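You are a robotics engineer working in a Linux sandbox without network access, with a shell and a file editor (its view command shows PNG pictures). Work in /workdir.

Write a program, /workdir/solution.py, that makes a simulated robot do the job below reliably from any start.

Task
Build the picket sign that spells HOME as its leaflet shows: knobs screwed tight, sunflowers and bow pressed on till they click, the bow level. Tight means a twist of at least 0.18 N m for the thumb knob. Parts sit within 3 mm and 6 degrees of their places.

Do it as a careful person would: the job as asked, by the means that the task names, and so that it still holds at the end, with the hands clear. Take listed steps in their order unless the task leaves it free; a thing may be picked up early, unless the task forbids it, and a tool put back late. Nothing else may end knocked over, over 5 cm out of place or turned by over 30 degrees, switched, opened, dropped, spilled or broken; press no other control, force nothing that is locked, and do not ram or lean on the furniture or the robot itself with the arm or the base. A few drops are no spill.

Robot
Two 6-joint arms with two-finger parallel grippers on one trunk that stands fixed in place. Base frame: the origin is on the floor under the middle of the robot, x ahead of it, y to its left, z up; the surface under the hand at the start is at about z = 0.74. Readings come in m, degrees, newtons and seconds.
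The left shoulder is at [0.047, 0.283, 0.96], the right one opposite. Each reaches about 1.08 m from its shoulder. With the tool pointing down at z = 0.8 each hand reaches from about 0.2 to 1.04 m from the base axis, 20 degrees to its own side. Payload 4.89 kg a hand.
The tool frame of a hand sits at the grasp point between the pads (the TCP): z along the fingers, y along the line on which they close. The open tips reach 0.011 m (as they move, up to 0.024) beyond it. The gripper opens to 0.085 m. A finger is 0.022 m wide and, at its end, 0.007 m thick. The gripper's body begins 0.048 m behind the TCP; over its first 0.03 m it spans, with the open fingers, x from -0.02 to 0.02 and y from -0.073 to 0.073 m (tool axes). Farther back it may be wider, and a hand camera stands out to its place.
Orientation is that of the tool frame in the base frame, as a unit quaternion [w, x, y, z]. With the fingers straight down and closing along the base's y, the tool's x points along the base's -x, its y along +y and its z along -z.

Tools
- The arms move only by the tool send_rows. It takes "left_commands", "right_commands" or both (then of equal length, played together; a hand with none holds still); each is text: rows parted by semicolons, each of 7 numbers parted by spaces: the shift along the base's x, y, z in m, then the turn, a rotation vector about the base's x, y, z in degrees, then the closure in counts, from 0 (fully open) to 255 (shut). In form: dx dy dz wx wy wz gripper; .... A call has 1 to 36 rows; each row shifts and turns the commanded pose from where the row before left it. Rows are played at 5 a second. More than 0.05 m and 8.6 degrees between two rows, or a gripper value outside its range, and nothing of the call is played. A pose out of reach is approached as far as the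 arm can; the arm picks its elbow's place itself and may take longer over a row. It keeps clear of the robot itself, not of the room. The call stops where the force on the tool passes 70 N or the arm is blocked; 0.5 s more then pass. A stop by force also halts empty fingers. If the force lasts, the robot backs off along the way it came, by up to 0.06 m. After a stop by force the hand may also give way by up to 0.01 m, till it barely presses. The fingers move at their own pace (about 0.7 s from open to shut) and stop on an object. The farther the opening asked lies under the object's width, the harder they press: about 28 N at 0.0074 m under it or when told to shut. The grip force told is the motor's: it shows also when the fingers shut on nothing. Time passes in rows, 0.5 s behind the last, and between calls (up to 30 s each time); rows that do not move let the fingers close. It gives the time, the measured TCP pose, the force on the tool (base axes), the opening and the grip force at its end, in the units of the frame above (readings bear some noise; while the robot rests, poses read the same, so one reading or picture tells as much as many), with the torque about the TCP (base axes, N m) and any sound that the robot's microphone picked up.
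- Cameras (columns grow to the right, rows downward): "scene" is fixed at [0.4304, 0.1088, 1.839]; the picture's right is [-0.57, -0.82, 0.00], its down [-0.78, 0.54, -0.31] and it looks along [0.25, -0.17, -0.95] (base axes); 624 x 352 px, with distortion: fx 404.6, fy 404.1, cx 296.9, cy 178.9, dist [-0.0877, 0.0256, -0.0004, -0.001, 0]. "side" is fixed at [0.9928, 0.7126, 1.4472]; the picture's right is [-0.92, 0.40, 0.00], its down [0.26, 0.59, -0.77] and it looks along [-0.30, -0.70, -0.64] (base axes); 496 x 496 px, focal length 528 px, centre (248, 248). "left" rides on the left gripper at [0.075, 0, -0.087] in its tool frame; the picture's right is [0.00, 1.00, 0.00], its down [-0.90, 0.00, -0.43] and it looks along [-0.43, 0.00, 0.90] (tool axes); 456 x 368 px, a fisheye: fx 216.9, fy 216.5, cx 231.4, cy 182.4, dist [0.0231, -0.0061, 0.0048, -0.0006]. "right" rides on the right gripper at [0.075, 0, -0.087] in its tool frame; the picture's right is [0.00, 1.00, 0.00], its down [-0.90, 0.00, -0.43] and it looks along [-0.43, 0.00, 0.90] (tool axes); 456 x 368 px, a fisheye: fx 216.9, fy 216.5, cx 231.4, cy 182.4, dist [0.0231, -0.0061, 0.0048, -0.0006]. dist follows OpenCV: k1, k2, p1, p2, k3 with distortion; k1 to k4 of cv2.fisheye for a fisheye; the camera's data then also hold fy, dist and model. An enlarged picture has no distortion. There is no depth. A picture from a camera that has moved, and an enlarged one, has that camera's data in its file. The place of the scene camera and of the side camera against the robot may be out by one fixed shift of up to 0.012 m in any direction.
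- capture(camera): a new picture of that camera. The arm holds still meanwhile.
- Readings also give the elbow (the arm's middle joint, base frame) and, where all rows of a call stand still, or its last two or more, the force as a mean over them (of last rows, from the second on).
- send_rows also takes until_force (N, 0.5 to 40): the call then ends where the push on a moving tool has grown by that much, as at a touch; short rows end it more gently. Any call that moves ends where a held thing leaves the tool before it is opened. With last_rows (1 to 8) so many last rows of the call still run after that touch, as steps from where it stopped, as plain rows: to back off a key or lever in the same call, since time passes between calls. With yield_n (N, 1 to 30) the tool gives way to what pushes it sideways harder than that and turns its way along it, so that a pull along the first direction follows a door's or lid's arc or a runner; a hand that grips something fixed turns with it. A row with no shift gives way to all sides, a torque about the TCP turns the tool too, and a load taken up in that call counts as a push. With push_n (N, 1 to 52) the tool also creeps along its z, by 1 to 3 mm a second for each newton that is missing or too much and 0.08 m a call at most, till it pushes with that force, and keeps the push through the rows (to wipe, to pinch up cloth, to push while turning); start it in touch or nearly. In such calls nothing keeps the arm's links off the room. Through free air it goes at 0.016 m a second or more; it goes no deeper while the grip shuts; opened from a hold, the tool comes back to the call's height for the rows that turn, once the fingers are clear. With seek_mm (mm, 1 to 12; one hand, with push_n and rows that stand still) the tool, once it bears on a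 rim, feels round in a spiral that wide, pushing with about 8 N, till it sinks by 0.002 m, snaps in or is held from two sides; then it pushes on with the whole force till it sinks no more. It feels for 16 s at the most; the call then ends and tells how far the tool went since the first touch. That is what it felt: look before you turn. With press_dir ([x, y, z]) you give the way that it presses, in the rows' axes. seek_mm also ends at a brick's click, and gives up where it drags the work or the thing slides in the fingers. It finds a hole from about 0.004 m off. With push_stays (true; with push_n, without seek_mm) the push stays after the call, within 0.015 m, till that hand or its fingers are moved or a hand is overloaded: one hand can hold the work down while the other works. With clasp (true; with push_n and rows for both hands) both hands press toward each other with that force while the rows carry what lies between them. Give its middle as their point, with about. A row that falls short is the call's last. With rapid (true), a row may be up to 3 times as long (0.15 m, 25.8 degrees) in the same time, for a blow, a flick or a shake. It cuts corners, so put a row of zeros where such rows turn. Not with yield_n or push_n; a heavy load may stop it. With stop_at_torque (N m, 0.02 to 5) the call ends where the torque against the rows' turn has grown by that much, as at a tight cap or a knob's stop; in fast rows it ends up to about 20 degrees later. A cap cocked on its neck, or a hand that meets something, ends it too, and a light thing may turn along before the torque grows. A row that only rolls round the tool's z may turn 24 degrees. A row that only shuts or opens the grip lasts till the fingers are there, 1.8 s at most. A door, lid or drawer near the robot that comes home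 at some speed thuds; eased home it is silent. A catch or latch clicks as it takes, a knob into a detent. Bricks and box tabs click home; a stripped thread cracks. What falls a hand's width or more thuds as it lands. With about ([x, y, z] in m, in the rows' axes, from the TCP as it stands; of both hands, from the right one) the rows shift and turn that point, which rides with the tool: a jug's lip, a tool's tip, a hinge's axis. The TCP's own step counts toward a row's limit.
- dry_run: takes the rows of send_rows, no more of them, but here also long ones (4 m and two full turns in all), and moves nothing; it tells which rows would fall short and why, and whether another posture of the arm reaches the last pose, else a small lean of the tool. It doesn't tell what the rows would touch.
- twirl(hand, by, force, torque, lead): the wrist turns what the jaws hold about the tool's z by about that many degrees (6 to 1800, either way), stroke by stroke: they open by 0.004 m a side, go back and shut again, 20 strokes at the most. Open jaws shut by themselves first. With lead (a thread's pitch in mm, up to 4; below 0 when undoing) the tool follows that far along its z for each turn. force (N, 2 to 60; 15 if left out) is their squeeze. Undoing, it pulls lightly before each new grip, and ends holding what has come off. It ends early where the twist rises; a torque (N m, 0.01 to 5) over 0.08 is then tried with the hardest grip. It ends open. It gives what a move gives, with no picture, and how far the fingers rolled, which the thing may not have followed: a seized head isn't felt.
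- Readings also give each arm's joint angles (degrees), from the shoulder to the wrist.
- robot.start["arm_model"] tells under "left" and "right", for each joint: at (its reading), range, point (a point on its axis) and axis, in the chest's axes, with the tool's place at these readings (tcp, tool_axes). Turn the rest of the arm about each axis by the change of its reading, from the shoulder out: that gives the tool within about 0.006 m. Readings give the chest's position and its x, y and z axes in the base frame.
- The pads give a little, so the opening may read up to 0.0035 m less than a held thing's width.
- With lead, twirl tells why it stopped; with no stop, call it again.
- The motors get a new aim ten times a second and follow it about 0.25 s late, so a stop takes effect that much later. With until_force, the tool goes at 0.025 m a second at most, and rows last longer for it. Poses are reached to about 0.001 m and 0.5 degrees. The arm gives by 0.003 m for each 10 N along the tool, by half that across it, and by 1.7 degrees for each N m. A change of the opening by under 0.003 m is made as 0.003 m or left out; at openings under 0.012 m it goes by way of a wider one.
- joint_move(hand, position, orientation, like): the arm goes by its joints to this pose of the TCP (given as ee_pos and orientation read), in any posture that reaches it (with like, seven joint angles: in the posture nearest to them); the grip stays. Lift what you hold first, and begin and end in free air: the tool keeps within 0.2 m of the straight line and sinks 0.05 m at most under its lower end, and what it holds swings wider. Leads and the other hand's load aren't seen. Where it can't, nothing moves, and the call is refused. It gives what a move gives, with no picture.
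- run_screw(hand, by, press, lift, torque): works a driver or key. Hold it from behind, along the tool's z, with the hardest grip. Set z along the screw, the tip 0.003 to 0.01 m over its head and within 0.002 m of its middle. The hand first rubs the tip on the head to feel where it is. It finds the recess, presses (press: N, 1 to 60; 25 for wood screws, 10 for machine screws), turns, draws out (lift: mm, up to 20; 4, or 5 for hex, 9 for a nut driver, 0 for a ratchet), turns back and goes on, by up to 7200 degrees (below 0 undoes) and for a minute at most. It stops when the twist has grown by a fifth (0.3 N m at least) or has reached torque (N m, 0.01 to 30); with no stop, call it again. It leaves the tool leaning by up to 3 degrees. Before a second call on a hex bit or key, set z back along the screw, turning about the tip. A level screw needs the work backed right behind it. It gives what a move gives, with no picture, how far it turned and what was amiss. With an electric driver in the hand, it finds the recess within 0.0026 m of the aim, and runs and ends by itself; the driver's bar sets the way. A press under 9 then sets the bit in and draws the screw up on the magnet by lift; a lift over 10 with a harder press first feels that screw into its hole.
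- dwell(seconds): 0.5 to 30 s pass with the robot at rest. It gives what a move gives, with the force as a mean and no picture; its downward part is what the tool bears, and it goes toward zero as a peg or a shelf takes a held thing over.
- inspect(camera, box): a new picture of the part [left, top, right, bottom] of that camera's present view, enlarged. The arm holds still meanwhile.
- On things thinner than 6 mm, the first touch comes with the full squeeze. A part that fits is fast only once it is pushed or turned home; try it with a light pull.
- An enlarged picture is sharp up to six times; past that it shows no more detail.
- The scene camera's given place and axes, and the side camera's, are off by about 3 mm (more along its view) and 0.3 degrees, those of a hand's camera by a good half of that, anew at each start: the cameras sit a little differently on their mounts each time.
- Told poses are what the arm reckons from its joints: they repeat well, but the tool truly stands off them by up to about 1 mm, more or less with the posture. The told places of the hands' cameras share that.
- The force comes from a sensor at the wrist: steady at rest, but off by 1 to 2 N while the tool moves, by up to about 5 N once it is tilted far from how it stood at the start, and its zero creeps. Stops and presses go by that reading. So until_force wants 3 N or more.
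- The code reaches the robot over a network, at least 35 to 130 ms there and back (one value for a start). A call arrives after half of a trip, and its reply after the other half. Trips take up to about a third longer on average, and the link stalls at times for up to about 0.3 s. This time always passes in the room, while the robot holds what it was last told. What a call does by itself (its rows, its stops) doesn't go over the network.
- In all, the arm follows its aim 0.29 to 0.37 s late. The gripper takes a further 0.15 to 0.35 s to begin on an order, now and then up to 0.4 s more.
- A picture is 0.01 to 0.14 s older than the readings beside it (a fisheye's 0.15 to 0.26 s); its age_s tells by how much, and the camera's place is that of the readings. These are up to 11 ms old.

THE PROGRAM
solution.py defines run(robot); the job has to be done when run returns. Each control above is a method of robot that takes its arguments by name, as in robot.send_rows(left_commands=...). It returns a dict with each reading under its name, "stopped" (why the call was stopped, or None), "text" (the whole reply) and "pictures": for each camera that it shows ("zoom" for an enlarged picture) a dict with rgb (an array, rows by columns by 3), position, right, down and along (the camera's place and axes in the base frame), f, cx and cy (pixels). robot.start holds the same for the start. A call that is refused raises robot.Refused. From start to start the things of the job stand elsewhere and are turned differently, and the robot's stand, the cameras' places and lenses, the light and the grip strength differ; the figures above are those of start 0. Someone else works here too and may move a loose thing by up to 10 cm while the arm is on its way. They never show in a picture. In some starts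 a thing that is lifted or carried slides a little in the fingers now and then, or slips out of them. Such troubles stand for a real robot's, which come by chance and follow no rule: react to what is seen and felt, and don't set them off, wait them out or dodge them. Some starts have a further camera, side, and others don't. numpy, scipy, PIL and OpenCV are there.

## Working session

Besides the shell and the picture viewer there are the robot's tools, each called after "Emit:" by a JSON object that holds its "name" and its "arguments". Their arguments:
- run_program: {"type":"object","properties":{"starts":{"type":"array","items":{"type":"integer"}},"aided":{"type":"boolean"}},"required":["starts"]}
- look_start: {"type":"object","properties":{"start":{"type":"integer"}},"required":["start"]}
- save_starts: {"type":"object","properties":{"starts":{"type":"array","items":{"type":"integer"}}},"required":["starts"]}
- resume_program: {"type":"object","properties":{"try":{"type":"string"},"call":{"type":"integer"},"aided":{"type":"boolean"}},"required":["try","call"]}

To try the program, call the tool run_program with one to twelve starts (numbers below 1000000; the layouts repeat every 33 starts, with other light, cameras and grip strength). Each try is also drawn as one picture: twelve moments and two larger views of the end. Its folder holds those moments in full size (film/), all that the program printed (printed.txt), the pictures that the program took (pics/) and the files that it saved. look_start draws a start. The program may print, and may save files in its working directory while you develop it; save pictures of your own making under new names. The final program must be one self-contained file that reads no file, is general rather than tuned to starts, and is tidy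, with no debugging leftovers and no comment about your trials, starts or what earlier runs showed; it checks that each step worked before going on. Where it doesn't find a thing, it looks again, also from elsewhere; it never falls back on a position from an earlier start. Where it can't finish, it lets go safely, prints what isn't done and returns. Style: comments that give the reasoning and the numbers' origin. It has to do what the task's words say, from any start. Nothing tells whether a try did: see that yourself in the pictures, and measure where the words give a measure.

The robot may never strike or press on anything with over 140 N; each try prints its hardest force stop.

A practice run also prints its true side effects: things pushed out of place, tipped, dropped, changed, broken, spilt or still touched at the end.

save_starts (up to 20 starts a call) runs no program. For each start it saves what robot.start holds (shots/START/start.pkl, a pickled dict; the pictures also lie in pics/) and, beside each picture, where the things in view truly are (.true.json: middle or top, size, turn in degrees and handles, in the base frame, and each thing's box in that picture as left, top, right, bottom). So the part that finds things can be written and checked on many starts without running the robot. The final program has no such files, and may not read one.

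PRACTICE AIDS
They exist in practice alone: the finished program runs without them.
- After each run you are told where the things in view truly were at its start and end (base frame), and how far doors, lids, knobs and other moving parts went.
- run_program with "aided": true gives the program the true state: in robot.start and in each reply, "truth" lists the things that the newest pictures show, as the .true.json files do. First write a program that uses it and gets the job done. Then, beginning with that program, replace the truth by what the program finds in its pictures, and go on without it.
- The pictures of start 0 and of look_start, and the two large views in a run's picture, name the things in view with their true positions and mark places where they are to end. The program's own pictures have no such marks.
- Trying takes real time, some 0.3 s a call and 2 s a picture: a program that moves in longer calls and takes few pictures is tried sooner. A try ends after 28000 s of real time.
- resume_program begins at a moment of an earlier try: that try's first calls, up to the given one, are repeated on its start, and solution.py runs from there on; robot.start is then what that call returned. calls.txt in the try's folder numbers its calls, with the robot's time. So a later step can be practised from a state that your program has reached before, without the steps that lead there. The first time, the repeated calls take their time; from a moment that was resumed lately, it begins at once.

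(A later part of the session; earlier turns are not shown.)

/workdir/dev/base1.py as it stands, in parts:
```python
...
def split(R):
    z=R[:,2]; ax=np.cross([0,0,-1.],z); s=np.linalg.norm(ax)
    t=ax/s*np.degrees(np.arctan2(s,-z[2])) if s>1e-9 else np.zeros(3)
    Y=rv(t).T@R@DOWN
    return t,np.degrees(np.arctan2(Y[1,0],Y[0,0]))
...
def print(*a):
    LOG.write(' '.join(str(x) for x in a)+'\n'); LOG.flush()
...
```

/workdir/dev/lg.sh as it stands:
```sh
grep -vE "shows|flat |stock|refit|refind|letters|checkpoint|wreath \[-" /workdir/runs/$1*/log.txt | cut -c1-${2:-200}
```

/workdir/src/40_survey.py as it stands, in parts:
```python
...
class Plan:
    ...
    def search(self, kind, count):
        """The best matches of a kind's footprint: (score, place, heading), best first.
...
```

View /workdir/runs/014_start0/film.png

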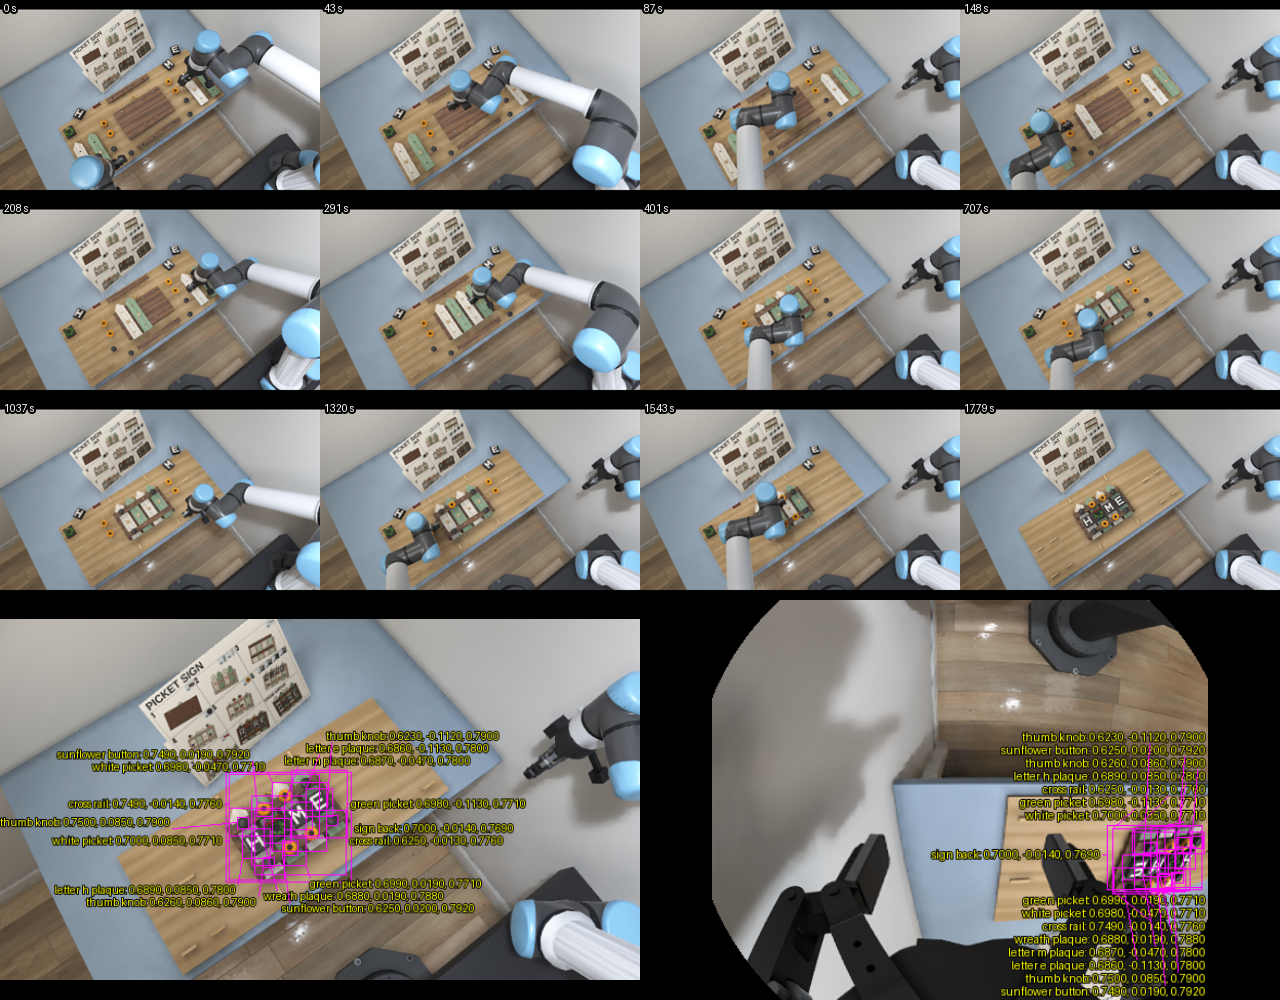

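```bash
cd /workdir && for s in 2 3; do echo == $s; dev/lg.sh 014_start$s 200 | awk '/STEP 12/,/STEP 13/' | grep -vE "in hand|located|gripped" | head -12; grep -n "snap" runs/014_start$s/full.txt | grep -E "^[0-9]+:    [lr] " | cut -c1-200; done; dev/lg.sh 014_start2 220 | grep -B12 -A6 "since the first touch': \[-0.0067"
```

```text
== 2
STEP 12 sunflower (62.0, -33.0, 18.0) t 1386.8
  plan direct right spin 0 pitch 0 offset 0 open 53 cost 0.0 goal [791.9 -99.4 781. ] tilt 0.0 head 0.40
    sign [169] [-0.06  0.58 -0.01] turn 0.09 share 0.68 600
    host 170 [ 0.06 -0.44  0.  ] share 0.89 52
    down: height 0.6 off [-0.01 -0.16] force [-0.5  0.5 -1. ] True
    press: height 0.6 force [-0.59 -0.14 -0.23] {}
    press: height 0.6 force [-1.55 -0.64  4.02] {}
    press: height 0.6 force [-2.13 -0.82  5.95] {}
    press: height 0.6 force [-3.31 -1.26  9.78] {}
    press: height 0.6 force [-3.98 -1.47 11.71] {}
    press: height 0.6 force [-5.15 -1.89 15.41] {}
    press: height 0.6 force [-5.84 -2.11 17.47] {}
702:    l 1308.8 [790.4 -33.2 810.6] f [-3.5  2.3 10. ] tq [-0.01  0.12  0.  ] w 0.0368 {'heard': 'snap'}
774:    l 1362.4 [666.4 -34.3 811.5] f [-1.4  2.   5.3] tq [-0.12  0.1  -0.04] w 0.0365 {'stopped': 'stopped in row 2 (left hand): it sank and bears again, or is held from two sides; the commanded pos
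855:    r 1427.6 [791.4 -99.3 810.7] f [-0.5  0.5 -1. ] tq [ 0.17 -0.05 -0.01] w 0.0368 {'stopped': "stopped in row 15 (right hand): the force on the tool changed by as much as was asked; the commande
942:    r 1494.2 [ 668.1 -100.   810.5] f [-2.5 -1.2  7.8] tq [ 0.03  0.04 -0.04] w 0.0365 {'heard': 'snap'}
1388:    l 1873.9 [748.3 -34.4 819.5] f [-2.3  4.3 20.7] tq [-0.12  0.1  -0.06] w 0.0461 {'heard': 'snap'}
== 3
STEP 12 sunflower (62.0, -33.0, 18.0) t 1359.3
  plan direct right spin 0 pitch 0 offset 0 open 53 cost 0.0 goal [748.9 -44.8 781. ] tilt 0.0 head -0.19
    sign [173] [ 0.03 -0.95  0.12] turn -0.04 share 0.58 741
    host 174 [ 0.29 -1.01  0.  ] share 0.85 50
    down: height 0.5 off [-0.44 -0.19] force [-1.2 -0.6 -0.9] True
    press: height 0.5 force [-3.93 -2.02 -0.15] {}
    press: height 0.5 force [-5.09 -2.6   3.79] {}
    press: height 0.5 force [-2.26 -1.81  5.24] {}
    press: height 0.5 force [-3.32 -2.23  9.16] {}
    press: height 0.4 force [-3.9  -2.46 11.03] {}
    press: height 0.4 force [-5.05 -2.96 14.87] {}
    press: height 0.4 force [-5.69 -3.29 16.85] {}
712:    l 1272.6 [747.9  20.4 810.8] f [-2.3  2.  10.2] tq [ 0.03  0.17 -0.01] w 0.0368 {'heard': 'snap'}
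805:    l 1339.2 [624.4  20.8 811. ] f [-2.3  2.3  7.8] tq [-0.09  0.17  0.  ] w 0.0368 {'heard': 'snap'}
883:    r 1402.6 [748.7 -47.  810.5] f [-1.2 -0.6 -0.9] tq [ 0.19 -0.08 -0.09] w 0.0368 {'stopped': "stopped in row 15 (right hand): the force on the tool changed by as much as was asked; the commande
973:    r 1470.4 [624.7 -45.9 810.4] f [-0.2 -1.3  6.9] tq [ 0.    0.16 -0.05] w 0.0356 {'heard': 'snap'}
1320:    l 1763.4 [706.3  20.5 820.4] f [-1.6  1.2 18.4] tq [0.05 0.15 0.01] w 0.046 {'heard': 'snap'}
    down: height 0.5 off [0.08 0.07] force [ 0.4 -0.1  2. ] True
    sign [63] [ 0.    0.22 -0.06] turn 0.11 share 0.74 313
    check 64 [-0.48 -0.04  0.05] turn -0.26 share 0.62 free [-0.43 -0.05  0.69] share 0.70
STEP 4 rail (62.0, 0, 9.0) t 296.7
  located rail [900.1 -65.1 757.1] tilt 0.1 head -0.09 share 0.51 views 66
  plan direct right spin 90 pitch 0 offset 0 open 42 cost 1.3 goal [799.2 -64.2 772. ] tilt 0.0 head 0.09
    gripped 0.0261 hold [-0.2 -0.1 25.8] tilt 179.5 head -89.53
    in hand 71 shift [-0.22  0.05 -0.19] turn [ 0.    0.12 -0.06] share 0.43 w 0.0261
    in hand 72 shift [-0.16  0.01 -0.21] turn [ 0.    0.66 -0.04] share 0.68 w 0.0261
    sign [73] [-0.22  0.11  0.09] turn -0.01 share 0.73 444
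    host 74 [-0.01 -0.74  0.  ] share 0.86 58
    down: height 1.2 off [ 0.14 -0.02] force [0.9 0.  2.4] True
    seek: height -0.4 off [-6.36 -3.42] force [0.43 0.51 7.58] {'the right tool went since the first touch': [-0.0067, -0.0032, -0.0012]}
    sign [75] [-2.9  -2.12 -0.14] turn -0.70 share 0.19 531
    sign search [-6.18 -3.68 -0.03] turn 0.82 share 0.72 544
    check 76 [ 0.05 -2.13  0.  ] turn -0.23 share 0.65 free [ 0.05 -2.14  0.04] share 0.65
STEP 5 rail (-62.0, 0, 9.0) t 376.1
  located rail [596.8 -64.9 757.5] tilt 0.0 head -0.05 share 0.37 views 78
  plan direct left spin 90 pitch 0 offset 0 open 42 cost 1.5 goal [668.9 -68.8 772. ] tilt 0.0 head 0.90
```

```bash
cd /workdir && grep -h -E "^    (check|host|sign) " runs/014_start*/log.txt | python3 -c "
import sys,re,collections
d=collections.defaultdict(list)
for l in sys.stdin:
    k=l.split()[0]; m=re.search(r'share ([0-9.]+)',l); d[k].append(float(m.group(1)))
for k,v in d.items(): print(k,len(v),sorted(v)[:8])
"; grep -h "in hand" runs/014_start*/log.txt | python3 -c "
import sys,re
v=[float(re.search(r'share ([0-9.]+)',l).group(1)) for l in sys.stdin]; print('in hand',sorted(v)[:30])"; for s in 0 2 3; do dev/lg.sh 014_start$s 200 | grep -E "STEP|down:" | paste - - 2>/dev/null | awk '{print $3,$4}' | head -0; dev/lg.sh 014_start$s 200 | grep "down:" | awk '{printf "%s ", $3}'; echo; done
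```

```text
sign 123 [0.19, 0.43, 0.45, 0.45, 0.46, 0.47, 0.51, 0.51]
host 61 [0.56, 0.63, 0.64, 0.64, 0.65, 0.65, 0.66, 0.66]
check 61 [0.45, 0.49, 0.56, 0.57, 0.59, 0.62, 0.62, 0.64]
in hand [0.42, 0.43, 0.44, 0.46, 0.46, 0.47, 0.53, 0.6, 0.62, 0.62, 0.63, 0.65, 0.66, 0.66, 0.66, 0.67, 0.68, 0.69, 0.7, 0.73, 0.76, 0.76, 0.77, 0.77, 0.78, 0.78, 0.78, 0.79, 0.8, 0.8]
0.4 0.3 0.6 0.6 0.7 0.5 6.4 6.1 6.1 6.2 1.4 2.3 1.5 6.0 0.3 0.1 0.5 0.8 0.5 
0.4 0.6 0.4 0.5 1.2 0.6 6.3 6.3 5.8 5.3 1.7 7.7 0.6 1.9 0.7 0.1 0.4 0.4 0.2 
0.7 0.4 0.6 0.2 0.7 0.7 6.2 6.1 6.5 6.2 1.5 1.8 0.5 1.6 0.3 -0.0 0.6 0.0 0.2 
```

```bash
cd /workdir && cat src/40_survey.py; grep -E "^(def|class|[A-Z_]+ =)" -A1 src/10_geom.py | grep -vE "^--" | cut -c1-150
```

```text
# ---------------------------------------------------------------- finding things by colour

TABLE_Z = 0.74  # the told height of the surface
BOARD_Z = TABLE_Z + 0.009  # the kit lies on a 9 mm board
FACE_Z = BOARD_Z + 0.014  # the back's face; most parts have their top within 3 mm of this height


def chroma(rgb):
    """Logarithms of red and of blue over green; the 6 keeps noise in the dark from looking gaudy."""
    logs = np.log(rgb + 6)
    return logs[..., 0] - logs[..., 1], logs[..., 2] - logs[..., 1]


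def board_tint(view):
    """The board's chroma in a camera; all colours are judged against it, which undoes the cast.

    It is the tan that lies right below the camera: farther out the floor has nearly the same.
    """
    steps = np.linspace(-0.15, 0.15, 60)
    below = np.stack(np.broadcast_arrays(view.eye[0] + steps[:, None], view.eye[1] + 2 * steps,
                                         BOARD_Z), -1)
    pixels = view.project(below)
    rgb = view.colours(pixels, 1)[view.inside(pixels)]
    red, blue = chroma(rgb)
    tan = (red > 0.05) & (red < 0.35) & (blue < -0.15) & (blue > -0.55) & (rgb[:, 1] > 70)
    lean = red + 0.57 * blue  # higher on the darker wood of the back and the rails
    tan &= lean < np.percentile(lean[tan], 20) + 0.05
    return np.median(red[tan]), np.median(blue[tan])


def paint(view, tint):
    """Per pixel: red and blue against the board's, and brightness against the board's."""
    rgb = cv2.GaussianBlur(view.rgb, (0, 0), 0.8)
    red, blue = chroma(rgb)
    red, blue, light = red - tint[0], blue - tint[1], rgb.mean(2)
    glaring = rgb.min(2) > 232  # clipped to a hueless white, which only paint and paper reach
    red[glaring], blue[glaring] = -0.15, 0.22
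    board = (np.hypot(red, blue) < 0.07) & (light > 50)
    table = (np.hypot(red + 0.27, blue - 0.36) < 0.09) & (light > 60)
    levels = np.r_[light[board], light[table] / 1.2]
    return np.dstack([red, blue, light / (np.median(levels) if len(levels) > 500 else 140)])


def colour_classes(colour):
    """Masks by colour. Against the board (0, 0, 1) the table is about (-0.27, 0.36, 1.2), paper and
    white paint (-0.15, 0.2, 1.5), green paint (-0.29, 0.1, 1.1), the back and rails (0.1, 0.06,
    0.7), black parts (-0.16, 0.3, 0.2 to 0.8 with their sheen) and petals (0.2, -0.7, 0.9)."""
    red, blue, light = np.moveaxis(colour, -1, 0)
    bluish = (blue - red > 0.535) & (blue > 0.25)
    greenish = (red < -0.17) & (blue + 1.3 * red <= -0.08) & ((blue > -0.03) | (red < -0.26))
    grey = (blue > 0.1) & (red < -0.05) & ~bluish & ~greenish
    return {
        'table': bluish & (light > 0.5),
        'board': (np.hypot(red, blue) < 0.09) & (light > 0.6),
        'white': grey & (light > 0.95),
        'paper': grey & (light > 0.95) & (blue - red < 0.48),
        'green': greenish & (light > 0.5),
        'leaf': greenish & (blue < 0.1) & (red < -0.33),
        'brown': (red + 0.57 * blue > 0.06) & (red > 0.025) & (blue < 0.2) & (light < 1.25),
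        'black': (grey & (light < 0.85)) | ((light < 0.5) & (blue > 0.08) & (red < 0.05)),
        'yellow': (blue < -0.2) & (red > -0.2),  # in sunlight the petals' red clips
        'red': (red > 0.12) & (blue > 0.12) & (red + blue > 0.36),
    }


class Plan:
    """A top view of a patch of the table, pieced together from pictures and sorted by colour.

    With a room, sight lines that meet the leaflet or pass the table's edge are left out.
    """

    def __init__(self, views, low, high, cell, height=FACE_Z, room=None):
        self.low, self.cell, self.height = np.asarray(low, float), cell, height
        xs, ys = (np.arange(a, b, cell) for a, b in zip(low, high))
        points = np.stack(np.broadcast_arrays(xs[:, None], ys[None], height), -1)
        colour = np.zeros(points.shape, np.float32)
        best = np.full(points.shape[:2], 0.45)  # cosine of the flattest sight line still used
        for view in views:
            pixels = view.project(points)
            rays = view.eye - points
            steep = rays[..., 2] / np.linalg.norm(rays, axis=2)
            ground = points - rays * (height - TABLE_Z) / rays[..., 2:]
            coarse = ground[::3, ::3]
            hiding = view.gripper + (room.leaflet if room else [])
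            hidden = view.blocked(coarse.reshape(-1, 3), hiding, 1, 3 * MM)
            hidden = np.kron(hidden.reshape(coarse.shape[:2]), np.ones((3, 3), bool))
            use = view.inside(pixels) & ~hidden[:len(xs), :len(ys)] & (steep > best)
            if room:
                use &= within(room.table, ground, 0.003)
            if view.fisheye is not None:  # the lens's rim is dark
                use &= np.linalg.norm(pixels - view.centre, axis=2) < 0.97 * view.focal[0]
            colour[use] = cv2.remap(view.paint, pixels.astype(np.float32), None,
                                    cv2.INTER_LINEAR)[use]
            best[use] = steep[use]
        self.colour = colour  #DEV
        self.seen = best > 0.45
        self.masks = {name: mask & self.seen for name, mask in colour_classes(colour).items()}
        self.open = self.seen.copy()

    def cells(self, points):
        """OpenCV drawing coordinates of world points."""
        return np.round((np.asarray(points)[:, :2] - self.low) / self.cell)[:, ::-1].astype(np.int32)

    def world(self, cells):
        return np.asarray(cells, float).reshape(-1, 2)[:, ::-1] * self.cell + self.low

    def area(self, points, grow=0.0):
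        """The mask of the points' convex hull, grown (or shrunk) by so many metres."""
        mask = np.zeros(self.seen.shape, np.uint8)
        hull = cv2.convexHull(self.cells(points))
        cv2.fillConvexPoly(mask, hull, 1)
        cv2.polylines(mask, [hull], True, int(grow >= 0), max(1, int(2 * abs(grow) / self.cell)))
        return mask > 0

    def patches(self, mask, least, thinnest):
        """Outlines of a mask's patches of at least that area, largest first, less thin threads."""
        brush = np.ones((int(thinnest / self.cell) | 1,) * 2)
        mask = cv2.morphologyEx(mask.astype(np.uint8), cv2.MORPH_OPEN, brush)
        loops = cv2.findContours(mask, cv2.RETR_EXTERNAL, cv2.CHAIN_APPROX_SIMPLE)[0]
        return [self.world(loop) for loop in sorted(loops, key=cv2.contourArea, reverse=True)
                if cv2.contourArea(loop) * self.cell ** 2 > least]

    def search(self, kind, count):
        """The best matches of a kind's footprint: (score, place, heading), best first.

        The score is how much of the footprint has the kind's colours, less how much of a 7 mm
        band round it has them too. Each match is struck out, so nothing is found twice.
        """
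        colours, corners, turns, least = FOOTPRINTS[kind]
        mask = (np.any([self.masks[name] for name in colours], 0) & self.open).astype(np.float32)
        shape = outline(corners, 0)
        half = int((np.linalg.norm(shape, axis=1).max() + 0.012) / self.cell)
        score, turn_of = np.zeros(mask.shape), np.zeros(mask.shape)
        for turn in turns:
            body = np.zeros((2 * half + 1,) * 2, np.uint8)
            spots = (shape @ rot_z(turn).T)[:, 1::-1] / self.cell + half
            cv2.fillPoly(body, [np.round(spots * 8).astype(np.int32)], 1, shift=3)
            distance = cv2.distanceTransform(1 - body, cv2.DIST_L2, 3) * self.cell
            band = (distance > 0.002) & (distance < 0.009)
            response = cv2.filter2D(mask, -1, body / body.sum() - band / band.sum(),
                                    borderType=cv2.BORDER_CONSTANT)
            turn_of[response > score] = turn
            score = np.maximum(score, response)
        matches = []
        while len(matches) < count and score.max() > least:
            row, column = np.unravel_index(score.argmax(), score.shape)
            place = np.r_[self.world([column, row])[0], self.height]
            matches.append((score[row, column], place, turn_of[row, column]))
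            footprint = carry(frame(place, rot_z(turn_of[row, column])), shape)
            self.open &= ~self.area(footprint, 0.004)
            score[self.area(footprint, 0.4 * np.ptp(shape, axis=0)[:2].min())] = 0
        return matches


def disc(radius):
    return ring(radius, 0)[:, :2] / MM


# kind: colour classes, footprint in mm, turns to try and the least score. The large kinds come
# first, since their holes and shadows could pass for small parts.
FOOTPRINTS = {
    'back': (['brown'], oblong(-85, 85, -145, 145), range(-90, 90, 5), 0.45),
    'rail': (['brown'], RAIL_OUTLINE, range(-90, 90, 4), 0.45),
    'white picket': (['white'], PICKET_OUTLINE, range(0, 360, 5), 0.5),
    'green picket': (['green'], PICKET_OUTLINE, range(0, 360, 5), 0.5),
    'plaque': (['black', 'leaf', 'white', 'green'], PLATE_OUTLINE, range(0, 180, 10), 0.5),
    'sunflower': (['yellow'], disc(17), [0], 0.35),
    'bow': (['red'], oblong(-7, 7, -23, 23), range(0, 180, 10), 0.22),
    'knob': (['black'], disc(14), [0], 0.4),
}
KIT = {'back': 1, 'rail': 2, 'white picket': 2, 'green picket': 2, 'plaque': 4, 'sunflower': 4,
       'bow': 1, 'knob': 4}
TOPS = {'back': 0, 'rail': 6, 'white picket': 6, 'green picket': 6, 'plaque': 14, 'sunflower': 14,
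        'bow': 14, 'knob': 14}  # how far (mm) a kind's origin usually lies under the plan
REACHED = (0.2, -0.95), (1.35, 0.95)  # corners of the region that the two hands can look at


def rectangle_round(points):
    return cv2.boxPoints(cv2.minAreaRect(np.asarray(points, np.float32))).astype(float)


def within(polygon, points, margin=0.0):
    """Which points lie inside a convex polygon by at least the margin, seen from above."""
    sides = ConvexHull(polygon).equations
    return (np.asarray(points)[..., :2] @ sides[:, :2].T + sides[:, 2]).max(-1) < -margin


class Room:
    """The fixed things, from a plan at the table's height: table, board, leaflet and walls."""

    def __init__(self, views):
        self.plan = plan = Plan(views, *REACHED, 0.003, TABLE_Z)
        self.table, self.board, self.leaflet = None, None, []
        blue = plan.patches(plan.masks['table'], 0.003, 0.03)
        if not blue:
            return
        self.table = rectangle_round(np.vstack(blue))
        top = plan.area(self.table, -0.004)
        for wood in plan.patches((plan.masks['board'] | plan.masks['brown']) & top, 0.05, 0.015)[:1]:
            self.board = rectangle_round(wood)
            top[:plan.cells(self.board + 0.006)[:, 1].max()] = False
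            for sheet in plan.patches(plan.masks['paper'] & top, 0.015, 0)[:1]:
                self.leaflet = self.wedge_over(sheet)

    @staticmethod
    def wedge_over(sheet):
        """The leaflet is an A-frame behind the board; its foot is the near side of the paper."""
        hull = cv2.approxPolyDP(cv2.convexHull(sheet.astype(np.float32)), 0.008, True)[:, 0]
        sides = [(a, b) for a, b in zip(hull, np.roll(hull, -1, 0)) if abs(a[1] - b[1]) > 0.2]
        if not sides:
            return []
        right, left = sorted(min(sides, key=lambda side: side[0][0] + side[1][0]),
                             key=lambda corner: corner[1])
        across = left - right
        foot = frame(np.r_[(left + right) / 2, TABLE_Z],
                     rot_z(np.degrees(np.arctan2(-across[0], across[1]))))
        # It is an A3 sheet leaning back by 30 degrees; what wasn't seen of it may be on either side.
        half = 210 + abs(np.linalg.norm(across) / MM - 420) / 2
        return [(Solid(np.vstack([outline(oblong(0, 300, -half, half), 0),
                                  outline(oblong(130, 170, -half, half), 265)])), foot)]

    def bound(self, sense):
        """How far an arm's links may go to one side: to the table's edge, unless floor shows
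        beyond it, as a wall may stand right there."""
        if self.table is None:
            return 0.0
        edge = (self.table[:, 1] * sense).max()
        strip = self.plan.area([(x, (edge + y) * sense) for x in (0.4, 1.0) for y in (0.05, 0.15)])
        seen = np.count_nonzero(strip & self.plan.seen)
        floor = np.count_nonzero(strip & (self.plan.masks['board'] | self.plan.masks['brown']))
        return edge + (0.1 if floor > max(0.5 * seen, 200) else 0.0)
MM = 0.001
UP = np.array([0.0, 0.0, 1.0])

def unit(v):
    return np.asarray(v, float) / np.linalg.norm(v)
def rot(vector):
    """Rotation matrix of a rotation vector in degrees."""
def rotvec(matrix):
    return Rotation.from_matrix(matrix).as_rotvec(degrees=True)
def rot_z(degrees):
    return rot([0, 0, degrees])
def swing(a, b):
    """Rotation vector (degrees) of the shortest turn from direction a to direction b."""
def angle(a, b):
    return float(np.linalg.norm(swing(a, b)))
def wrap(degrees, period=360):
    return (degrees + period / 2) % period - period / 2
def frame(place=(0, 0, 0), axes=None):
    """A pose as a 4 x 4 matrix."""
def inverse(pose):
    return frame(-pose[:3, :3].T @ pose[:3, 3], pose[:3, :3].T)
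def carry(pose, points):
    """Points of a pose's own frame, in the frame that the pose is given in."""
def shifted(pose, shift):
    return frame(pose[:3, 3] + shift, pose[:3, :3])
def heading(pose):
    return float(np.degrees(np.arctan2(pose[1, 0], pose[0, 0])))
def tilt(pose):
    return angle(pose[:3, 2], UP)
class Solid:
    """A convex body, given by its corners."""
def ring(radius, z, x=0.0, y=0.0, count=28):
    """A level circle; like the three helpers below it takes millimetres and gives metres."""
def outline(corners, z):
    return np.c_[np.asarray(corners, float), np.full(len(corners), z)] * MM
def prism(corners, bottom, top):
    return Solid(np.vstack([outline(corners, bottom), outline(corners, top)]))
def turned(profile, x=0.0, y=0.0, count=28):
    """A body of revolution from (radius, z) pairs."""
def oblong(x0, x1, y0, y1):
    return [(x0, y0), (x1, y0), (x1, y1), (x0, y1)]
```

```bash
cd /workdir && cat src/30_fit.py; cat build.py; cat dev/sub.py; ls src dev
```

```text
# ---------------------------------------------------------------- pictures and pose fitting

def tip_reach(opening):
    """How far the finger tips stand beyond the TCP: they swing on 57 mm links, from 11 mm when
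    open to 24 mm when shut."""
    return 0.0241 - 0.057 + np.sqrt(0.057 ** 2 - (opening / 2 - 0.0062) ** 2)


def gripper_solids(opening):
    """Pads, finger links and body in the tool frame."""
    y, tip = opening / 2 / MM, tip_reach(opening) / MM
    solids = [prism(oblong(-38, 38, -38, 38), -75, -130), prism(oblong(-20, 20, -38, 38), -48, -80)]
    for side in (1, -1):
        solids.append(prism(oblong(-11, 11, side * y, side * (y + 7)), tip - 38, tip))
        links = [(9, y + 7, tip - 5), (9, y + 14, tip - 8), (13, y + 2, tip - 38),
                 (14, y + 22, tip - 36), (14, y / 2 + 54, tip - 50), (20, y + 2, tip - 46),
                 (20, 8, -60), (20, 70, -65)]
        solids.append(Solid([np.array([s * a, side * b, c]) * MM
                             for a, b, c in links for s in (1, -1)]))
    return solids


class View:
    """A hand camera's picture with the camera's pose (x right, y down, z along).

    That pose is reckoned from the tool's, so that what is seen and where the hand goes agree.
    """

    def __init__(self, picture, tool, mount, opening):
        self.tool, self.camera = tool, tool @ mount
        self.focal = np.array([picture['f'], picture.get('fy', picture['f'])], float)
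        self.centre = np.array([picture['cx'], picture['cy']], float) - 0.5  # told from the corner
        self.fisheye = picture['dist'] if picture.get('model') == 'fisheye' else None
        self.rgb = np.asarray(picture['rgb'], np.float32)
        self.gripper = [(solid, self.tool) for solid in gripper_solids(opening)]
        self.blurred = {}

    @property
    def eye(self):
        return self.camera[:3, 3]

    def local(self, points):
        return (np.asarray(points, float) - self.eye) @ self.camera[:3, :3]

    def project(self, points):
        local = self.local(points)
        if self.fisheye is None:
            return self.centre + self.focal * local[..., :2] / np.maximum(local[..., 2:], 1e-3)
        off = np.linalg.norm(local[..., :2], axis=-1, keepdims=True) + 1e-12
        theta = np.arctan2(off, local[..., 2:])
        bent = theta * (1 + sum(k * theta ** (2 * i + 2) for i, k in enumerate(self.fisheye)))
        return self.centre + self.focal * local[..., :2] * bent / off

    def inside(self, pixels, border=2):
        size = np.array(self.rgb.shape[1::-1])
        return np.all((pixels > border) & (pixels < size - 1 - border), axis=-1)

    def colours(self, pixels, blur=0.7):
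        """Colours at a 2-D array of pixel positions."""
        blur = max(0.7, round(blur * 2) / 2)
        if blur not in self.blurred:
            self.blurred[blur] = cv2.GaussianBlur(self.rgb, (0, 0), blur)
        return cv2.remap(self.blurred[blur], pixels.astype(np.float32), None, cv2.INTER_LINEAR,
                         borderMode=cv2.BORDER_REPLICATE)

    def blocked(self, points, bodies, reach=0.995, margin=MM):
        """Which sight lines to the points meet one of the (solid, pose) bodies."""
        hit = np.zeros(len(points), bool)
        rays = points - self.eye
        rays /= np.linalg.norm(rays, axis=1, keepdims=True)
        for solid, pose in bodies:
            near = np.linalg.norm(np.cross(rays, carry(pose, solid.middle) - self.eye), axis=1)
            test = (near < solid.radius + 2 * abs(margin)) & ~hit
            if test.any():
                back = inverse(pose)
                hit[test] = solid.crossed(carry(back, self.eye), carry(back, points[test]),
                                          reach, margin)
        return hit


def along_loop(view, world, spacing):
    """Evenly spread points on a closed loop, with the loop's outward normals in the picture."""
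    pixels = view.project(world)
    sides = np.roll(pixels, -1, 0) - pixels
    lengths = np.linalg.norm(sides, axis=1) + 1e-9
    ends = np.cumsum(lengths)
    count = int(np.clip(ends[-1] / spacing, 12, 160))
    at = (np.arange(count) + 0.5) * ends[-1] / count
    side = np.searchsorted(ends, at)
    share = (1 - (ends[side] - at) / lengths[side])[:, None]
    points = world[side] * (1 - share) + np.roll(world, -1, 0)[side] * share
    sense = np.sign(np.sum(pixels[:, 0] * sides[:, 1] - pixels[:, 1] * sides[:, 0]))
    return points, sense * sides[side][:, ::-1] * [1, -1] / lengths[side, None]


def contour(view, layer, pose, others):
    """Visible points of a layer's outline, with their normals."""
    points, normals = [], []
    for shape in layer.shapes:
        if isinstance(shape, Solid):
            world = carry(pose, shape.corners)
            hull = cv2.convexHull(view.project(world).astype(np.float32), returnPoints=False)
            on, normal = along_loop(view, world[hull[:, 0]], 4)
            siblings = [(other, pose) for other in layer.shapes if other is not shape]
            free = ~view.blocked(on, siblings, 9, 0.2 * MM)
        else:
            on, normal = along_loop(view, carry(pose, shape), 4)
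            free = np.full(len(on), (view.eye - on[0]) @ pose[:3, 2] > 0)
        points.append(on[free])
        normals.append(normal[free])
    points, normals = np.vstack(points), np.vstack(normals)
    seen = view.inside(view.project(points), 4) & (view.local(points)[:, 2] > 0.02)
    seen &= ~view.blocked(points, view.gripper, 9 if layer.shade is None else 0.995)
    seen &= ~view.blocked(points, others)
    seen &= ~view.blocked(points, [(solid, pose) for solid in layer.hidden_by], 0.995, 0)
    return points[seen], normals[seen]


def belonging(colours, inner, outer):
    """For each colour, the chance that it is the part's and not the surroundings', judged by
    histograms of the colours just inside and just outside the present outline."""
    cells = np.minimum(np.sqrt(np.maximum(colours, 0)) * 1.5, 23).astype(int) @ [576, 24, 1]
    counts = []
    for chosen in (cells[:, inner], cells[:, outer]):
        count = np.bincount(chosen.ravel(), minlength=24 ** 3).reshape(24, 24, 24) / chosen.size
        counts.append(gaussian_filter(count, 0.6).ravel()[cells] + 1e-6)
    return counts[0] / (counts[0] + counts[1])


def find_edges(view, layer, points, normals, reach):
    """Search along each normal, up to reach metres, for the layer's edge.

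    Returns the edges' offsets in metres and a weight that is 0 where there is no edge.
    """
    scale = view.focal[0] / view.local(points)[:, 2]
    step = max(1.0, float(np.median(scale)) * reach / 10)
    span = int(np.ceil(max(2.0, np.median(scale) * reach / step)))
    offsets = np.arange(-span - 5, span + 6)
    pixels = view.project(points)[:, None] + normals[:, None] * (offsets * step)[:, None]
    colours = view.colours(pixels, 0.6 * step)
    change = (colours[:, 2:] - colours[:, :-2]) / 2
    floor = 25 + (colours[:, 2:] + colours[:, :-2]).mean(2) / 2
    if layer.shade is None:
        strength = np.linalg.norm(change, axis=2) / np.sqrt(floor * 150)
        own = belonging(colours, offsets < -0.3 * span - 1, offsets > 0.3 * span + 1)
        sums = np.cumsum(own, 1) / 4
        drop = 2 * sums[:, 4:-5] - sums[:, :-9] - sums[:, 9:] - own[:, 5:-4] / 4 + own[:, 9:] / 4
        fitting = np.clip(drop[:, :2 * span + 1], 0.03, 1)
    else:
        strength = np.maximum(0, -change @ layer.shade) / np.sqrt(floor * 150)
        fitting = 1.0
    before, here, after = (strength[:, 3 + i:4 + i + 2 * span] for i in range(3))
    nearness = np.exp(-0.5 * (offsets[5:-5] / span) ** 2)
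    merit = np.sqrt(np.minimum(here, 0.25)) * fitting * nearness
    merit *= (here >= before) & (here > after) & (here > 0.012)
    rows, best = np.arange(len(points)), merit.argmax(1)
    low, top, high = before[rows, best], here[rows, best], after[rows, best]
    between = 0.5 * (high - low) / np.maximum(2 * top - low - high, 1e-6)
    found = (best - span + np.clip(between, -0.5, 0.5)) * step / scale
    return found, np.minimum(merit[rows, best] / nearness[best] / 0.2, 1) * (merit[rows, best] > 0)


def edge_equations(view, model, pose, reach, others):
    """Per outline point: its place, the direction in which a shift of it is seen, the shift
    that would bring it on the edge, and that edge's weight."""
    found = [(np.zeros((0, 3)), np.zeros((0, 3)), np.zeros(0), np.zeros(0))]
    for layer in model.layers:
        if not layer.reach[0] <= reach <= layer.reach[1]:
            continue
        points, normals = contour(view, layer, pose, others)
        if len(points) < 4:
            continue
        offsets, weights = find_edges(view, layer, points, normals, reach)
        local = view.local(points)
        slant = -(normals * local[:, :2]).sum(1) / local[:, 2]
        directions = np.c_[normals, slant] @ view.camera[:3, :3].T
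        found.append((points, directions, offsets, weights * layer.weight))
    return [np.concatenate(column) for column in zip(*found)]


def robust(offsets, weights, reach):
    """Cauchy weights over the variance of one edge point (0.4 mm, as neighbours err alike)."""
    return weights / (1 + (offsets / (0.25 * reach)) ** 2) / max(0.4 * MM, 0.25 * reach) ** 2


class Fit:
    """A fitted pose; share is the part of the visible outline that lies on an edge."""

    def __init__(self, pose, share, count):
        self.pose, self.share, self.count = pose, share, count


def fit_pose(model, pose, views, reaches, spread, others=(), axes=None, riders=()):
    """Move a model till its outlines lie on the pictures' edges.

    reaches are the search widths of the rounds, in mm. spread says how far the pose may be
    expected to lie from this first guess: mm along, then degrees about, the given axes (the
    guess's own by default). others are bodies that may hide it; riders are further (model, pose,
    others) that move along with it.
    """
    anchor, members = pose, [(model, pose, others), *riders]
    axes = np.kron(np.eye(2), anchor[:3, :3] if axes is None else axes)
    sigma = np.r_[np.array(spread[:3]) * MM, np.radians(spread[3:])]
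    prior = axes @ np.diag(sigma ** -2) @ axes.T
    for reach in np.array(reaches) * MM:
        motion = pose @ inverse(anchor)
        parts = [edge_equations(view, shape, motion @ start, reach, hiding)
                 for view in views for shape, start, hiding in members]
        points, directions, offsets, weights = (np.concatenate(c) for c in zip(*parts))
        if len(points) < 8:  # a close-up may show only the details of a later round
            fit = Fit(pose, 0.0, 0)
            continue
        rows = np.c_[directions, np.cross(points - pose[:3, 3], directions)]
        away = np.r_[pose[:3, 3] - anchor[:3, 3],
                     np.radians(rotvec(pose[:3, :3] @ anchor[:3, :3].T))]
        step = np.zeros(6)
        for width in (2, 1, 1, 1):
            weighted = rows.T * robust(offsets - rows @ step, weights, reach * width)
            step = np.linalg.solve(weighted @ rows + prior, weighted @ offsets - prior @ away)
        pose = frame(pose[:3, 3] + step[:3], rot(np.degrees(step[3:])) @ pose[:3, :3])
        close = np.exp(-0.5 * ((offsets - rows @ step) / (0.45 * reach)) ** 2)
        fit = Fit(pose, float(np.mean(close * np.minimum(2 * weights, 1))), len(points))
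    return fit


def fit_mount(model, pose, views, height):
    """How the camera truly sits in the tool frame, from views of one thing with the hand turned.

    The told place errs by up to 3 mm and 0.3 degrees. That error turns with the hand while the
    thing stays, so both can be solved for together. Only its upright part hardly shows that way;
    the thing's known height settles it. Returns the mount and the thing's pose.
    """
    told, error = inverse(views[0].tool) @ views[0].camera, np.zeros(6)
    prior = np.diag(np.r_[1, 1, 0.1 * MM, 1, 1, 1, [3 * MM] * 3, [0.004] * 3] ** -2)
    for reach in np.array([6, 5, 4, 3, 2, 2, 1.5, 1, 1, 1]) * MM:
        parts = []
        for view in views:
            points, directions, offsets, weights = edge_equations(view, model, pose, reach, ())
            seen = directions @ view.camera[:3, :3]
            rows = np.c_[directions, np.cross(points - pose[:3, 3], directions),
                         -seen, -np.cross(view.local(points), seen)]
            parts.append((rows, offsets, weights))
        rows, offsets, weights = (np.concatenate(c) for c in zip(*parts))
        step = np.zeros(12)
        for width in (2, 1, 1, 1):
            weighted = rows.T * robust(offsets - rows @ step, weights, reach * width) / 10
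            away = np.r_[0, 0, pose[2, 3] - height, 0, 0, 0, error]
            step = np.linalg.solve(weighted @ rows + prior, weighted @ offsets - prior @ away)
        pose = frame(pose[:3, 3] + step[:3], rot(np.degrees(step[3:6])) @ pose[:3, :3])
        error += step[6:]
        mount = told @ frame(error[:3], rot(np.degrees(error[3:])))
        for view in views:
            view.camera = view.tool @ mount
    return mount, pose
import glob,sys,base64,pickle
final='final' in sys.argv
extra=[a for a in sys.argv[1:] if a.endswith('.py')]
t=''.join(open(f).read() for f in sorted(glob.glob('/workdir/src/*.py'))+extra)
for a in sys.argv[1:]:
    if a.endswith('.pkl'):
        b=open(a,'rb').read(); t=t.replace('STATE = None  #DEV','STATE = %r  #DEV'%base64.b64encode(b)); print('resume at call',pickle.loads(b)['n'])
if final: t=''.join(l for l in t.splitlines(True) if not l.rstrip().endswith('#DEV'))
open('/workdir/solution.py','w').write(t); compile(t,'s','exec'); print(len(t.splitlines()),'lines')
def sub(f,a,b):
    f='/workdir/src/'+f if '/' not in f else f
    t=open(f).read(); assert t.count(a)==1,(f,t.count(a),a); open(f,'w').write(t.replace(a,b))
def between(f,a,b,new):
    f='/workdir/src/'+f if '/' not in f else f
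    t=open(f).read(); assert t.count(a)==1,(f,t.count(a),a); i=t.index(a); j=t.index(b,i+1) if b else len(t)
    open(f,'w').write(t[:i]+new+t[j:])
dev:
C0.pkl
ba.py
base0.py
base1.py
lg.sh
mounts11.pkl
sub.py
t1.py
t10.py
t11.py
t2.py
t3.py
t4.py
t5.py
t6.py
t7.py
t8.py
t9.py
util.py
vis.py
x_a.py
x_look.py
x_survey.py

src:
05_dev.py
10_geom.py
20_models.py
30_fit.py
40_survey.py
50_arm.py
55_grasp.py
60_scene.py
70_job.py
```

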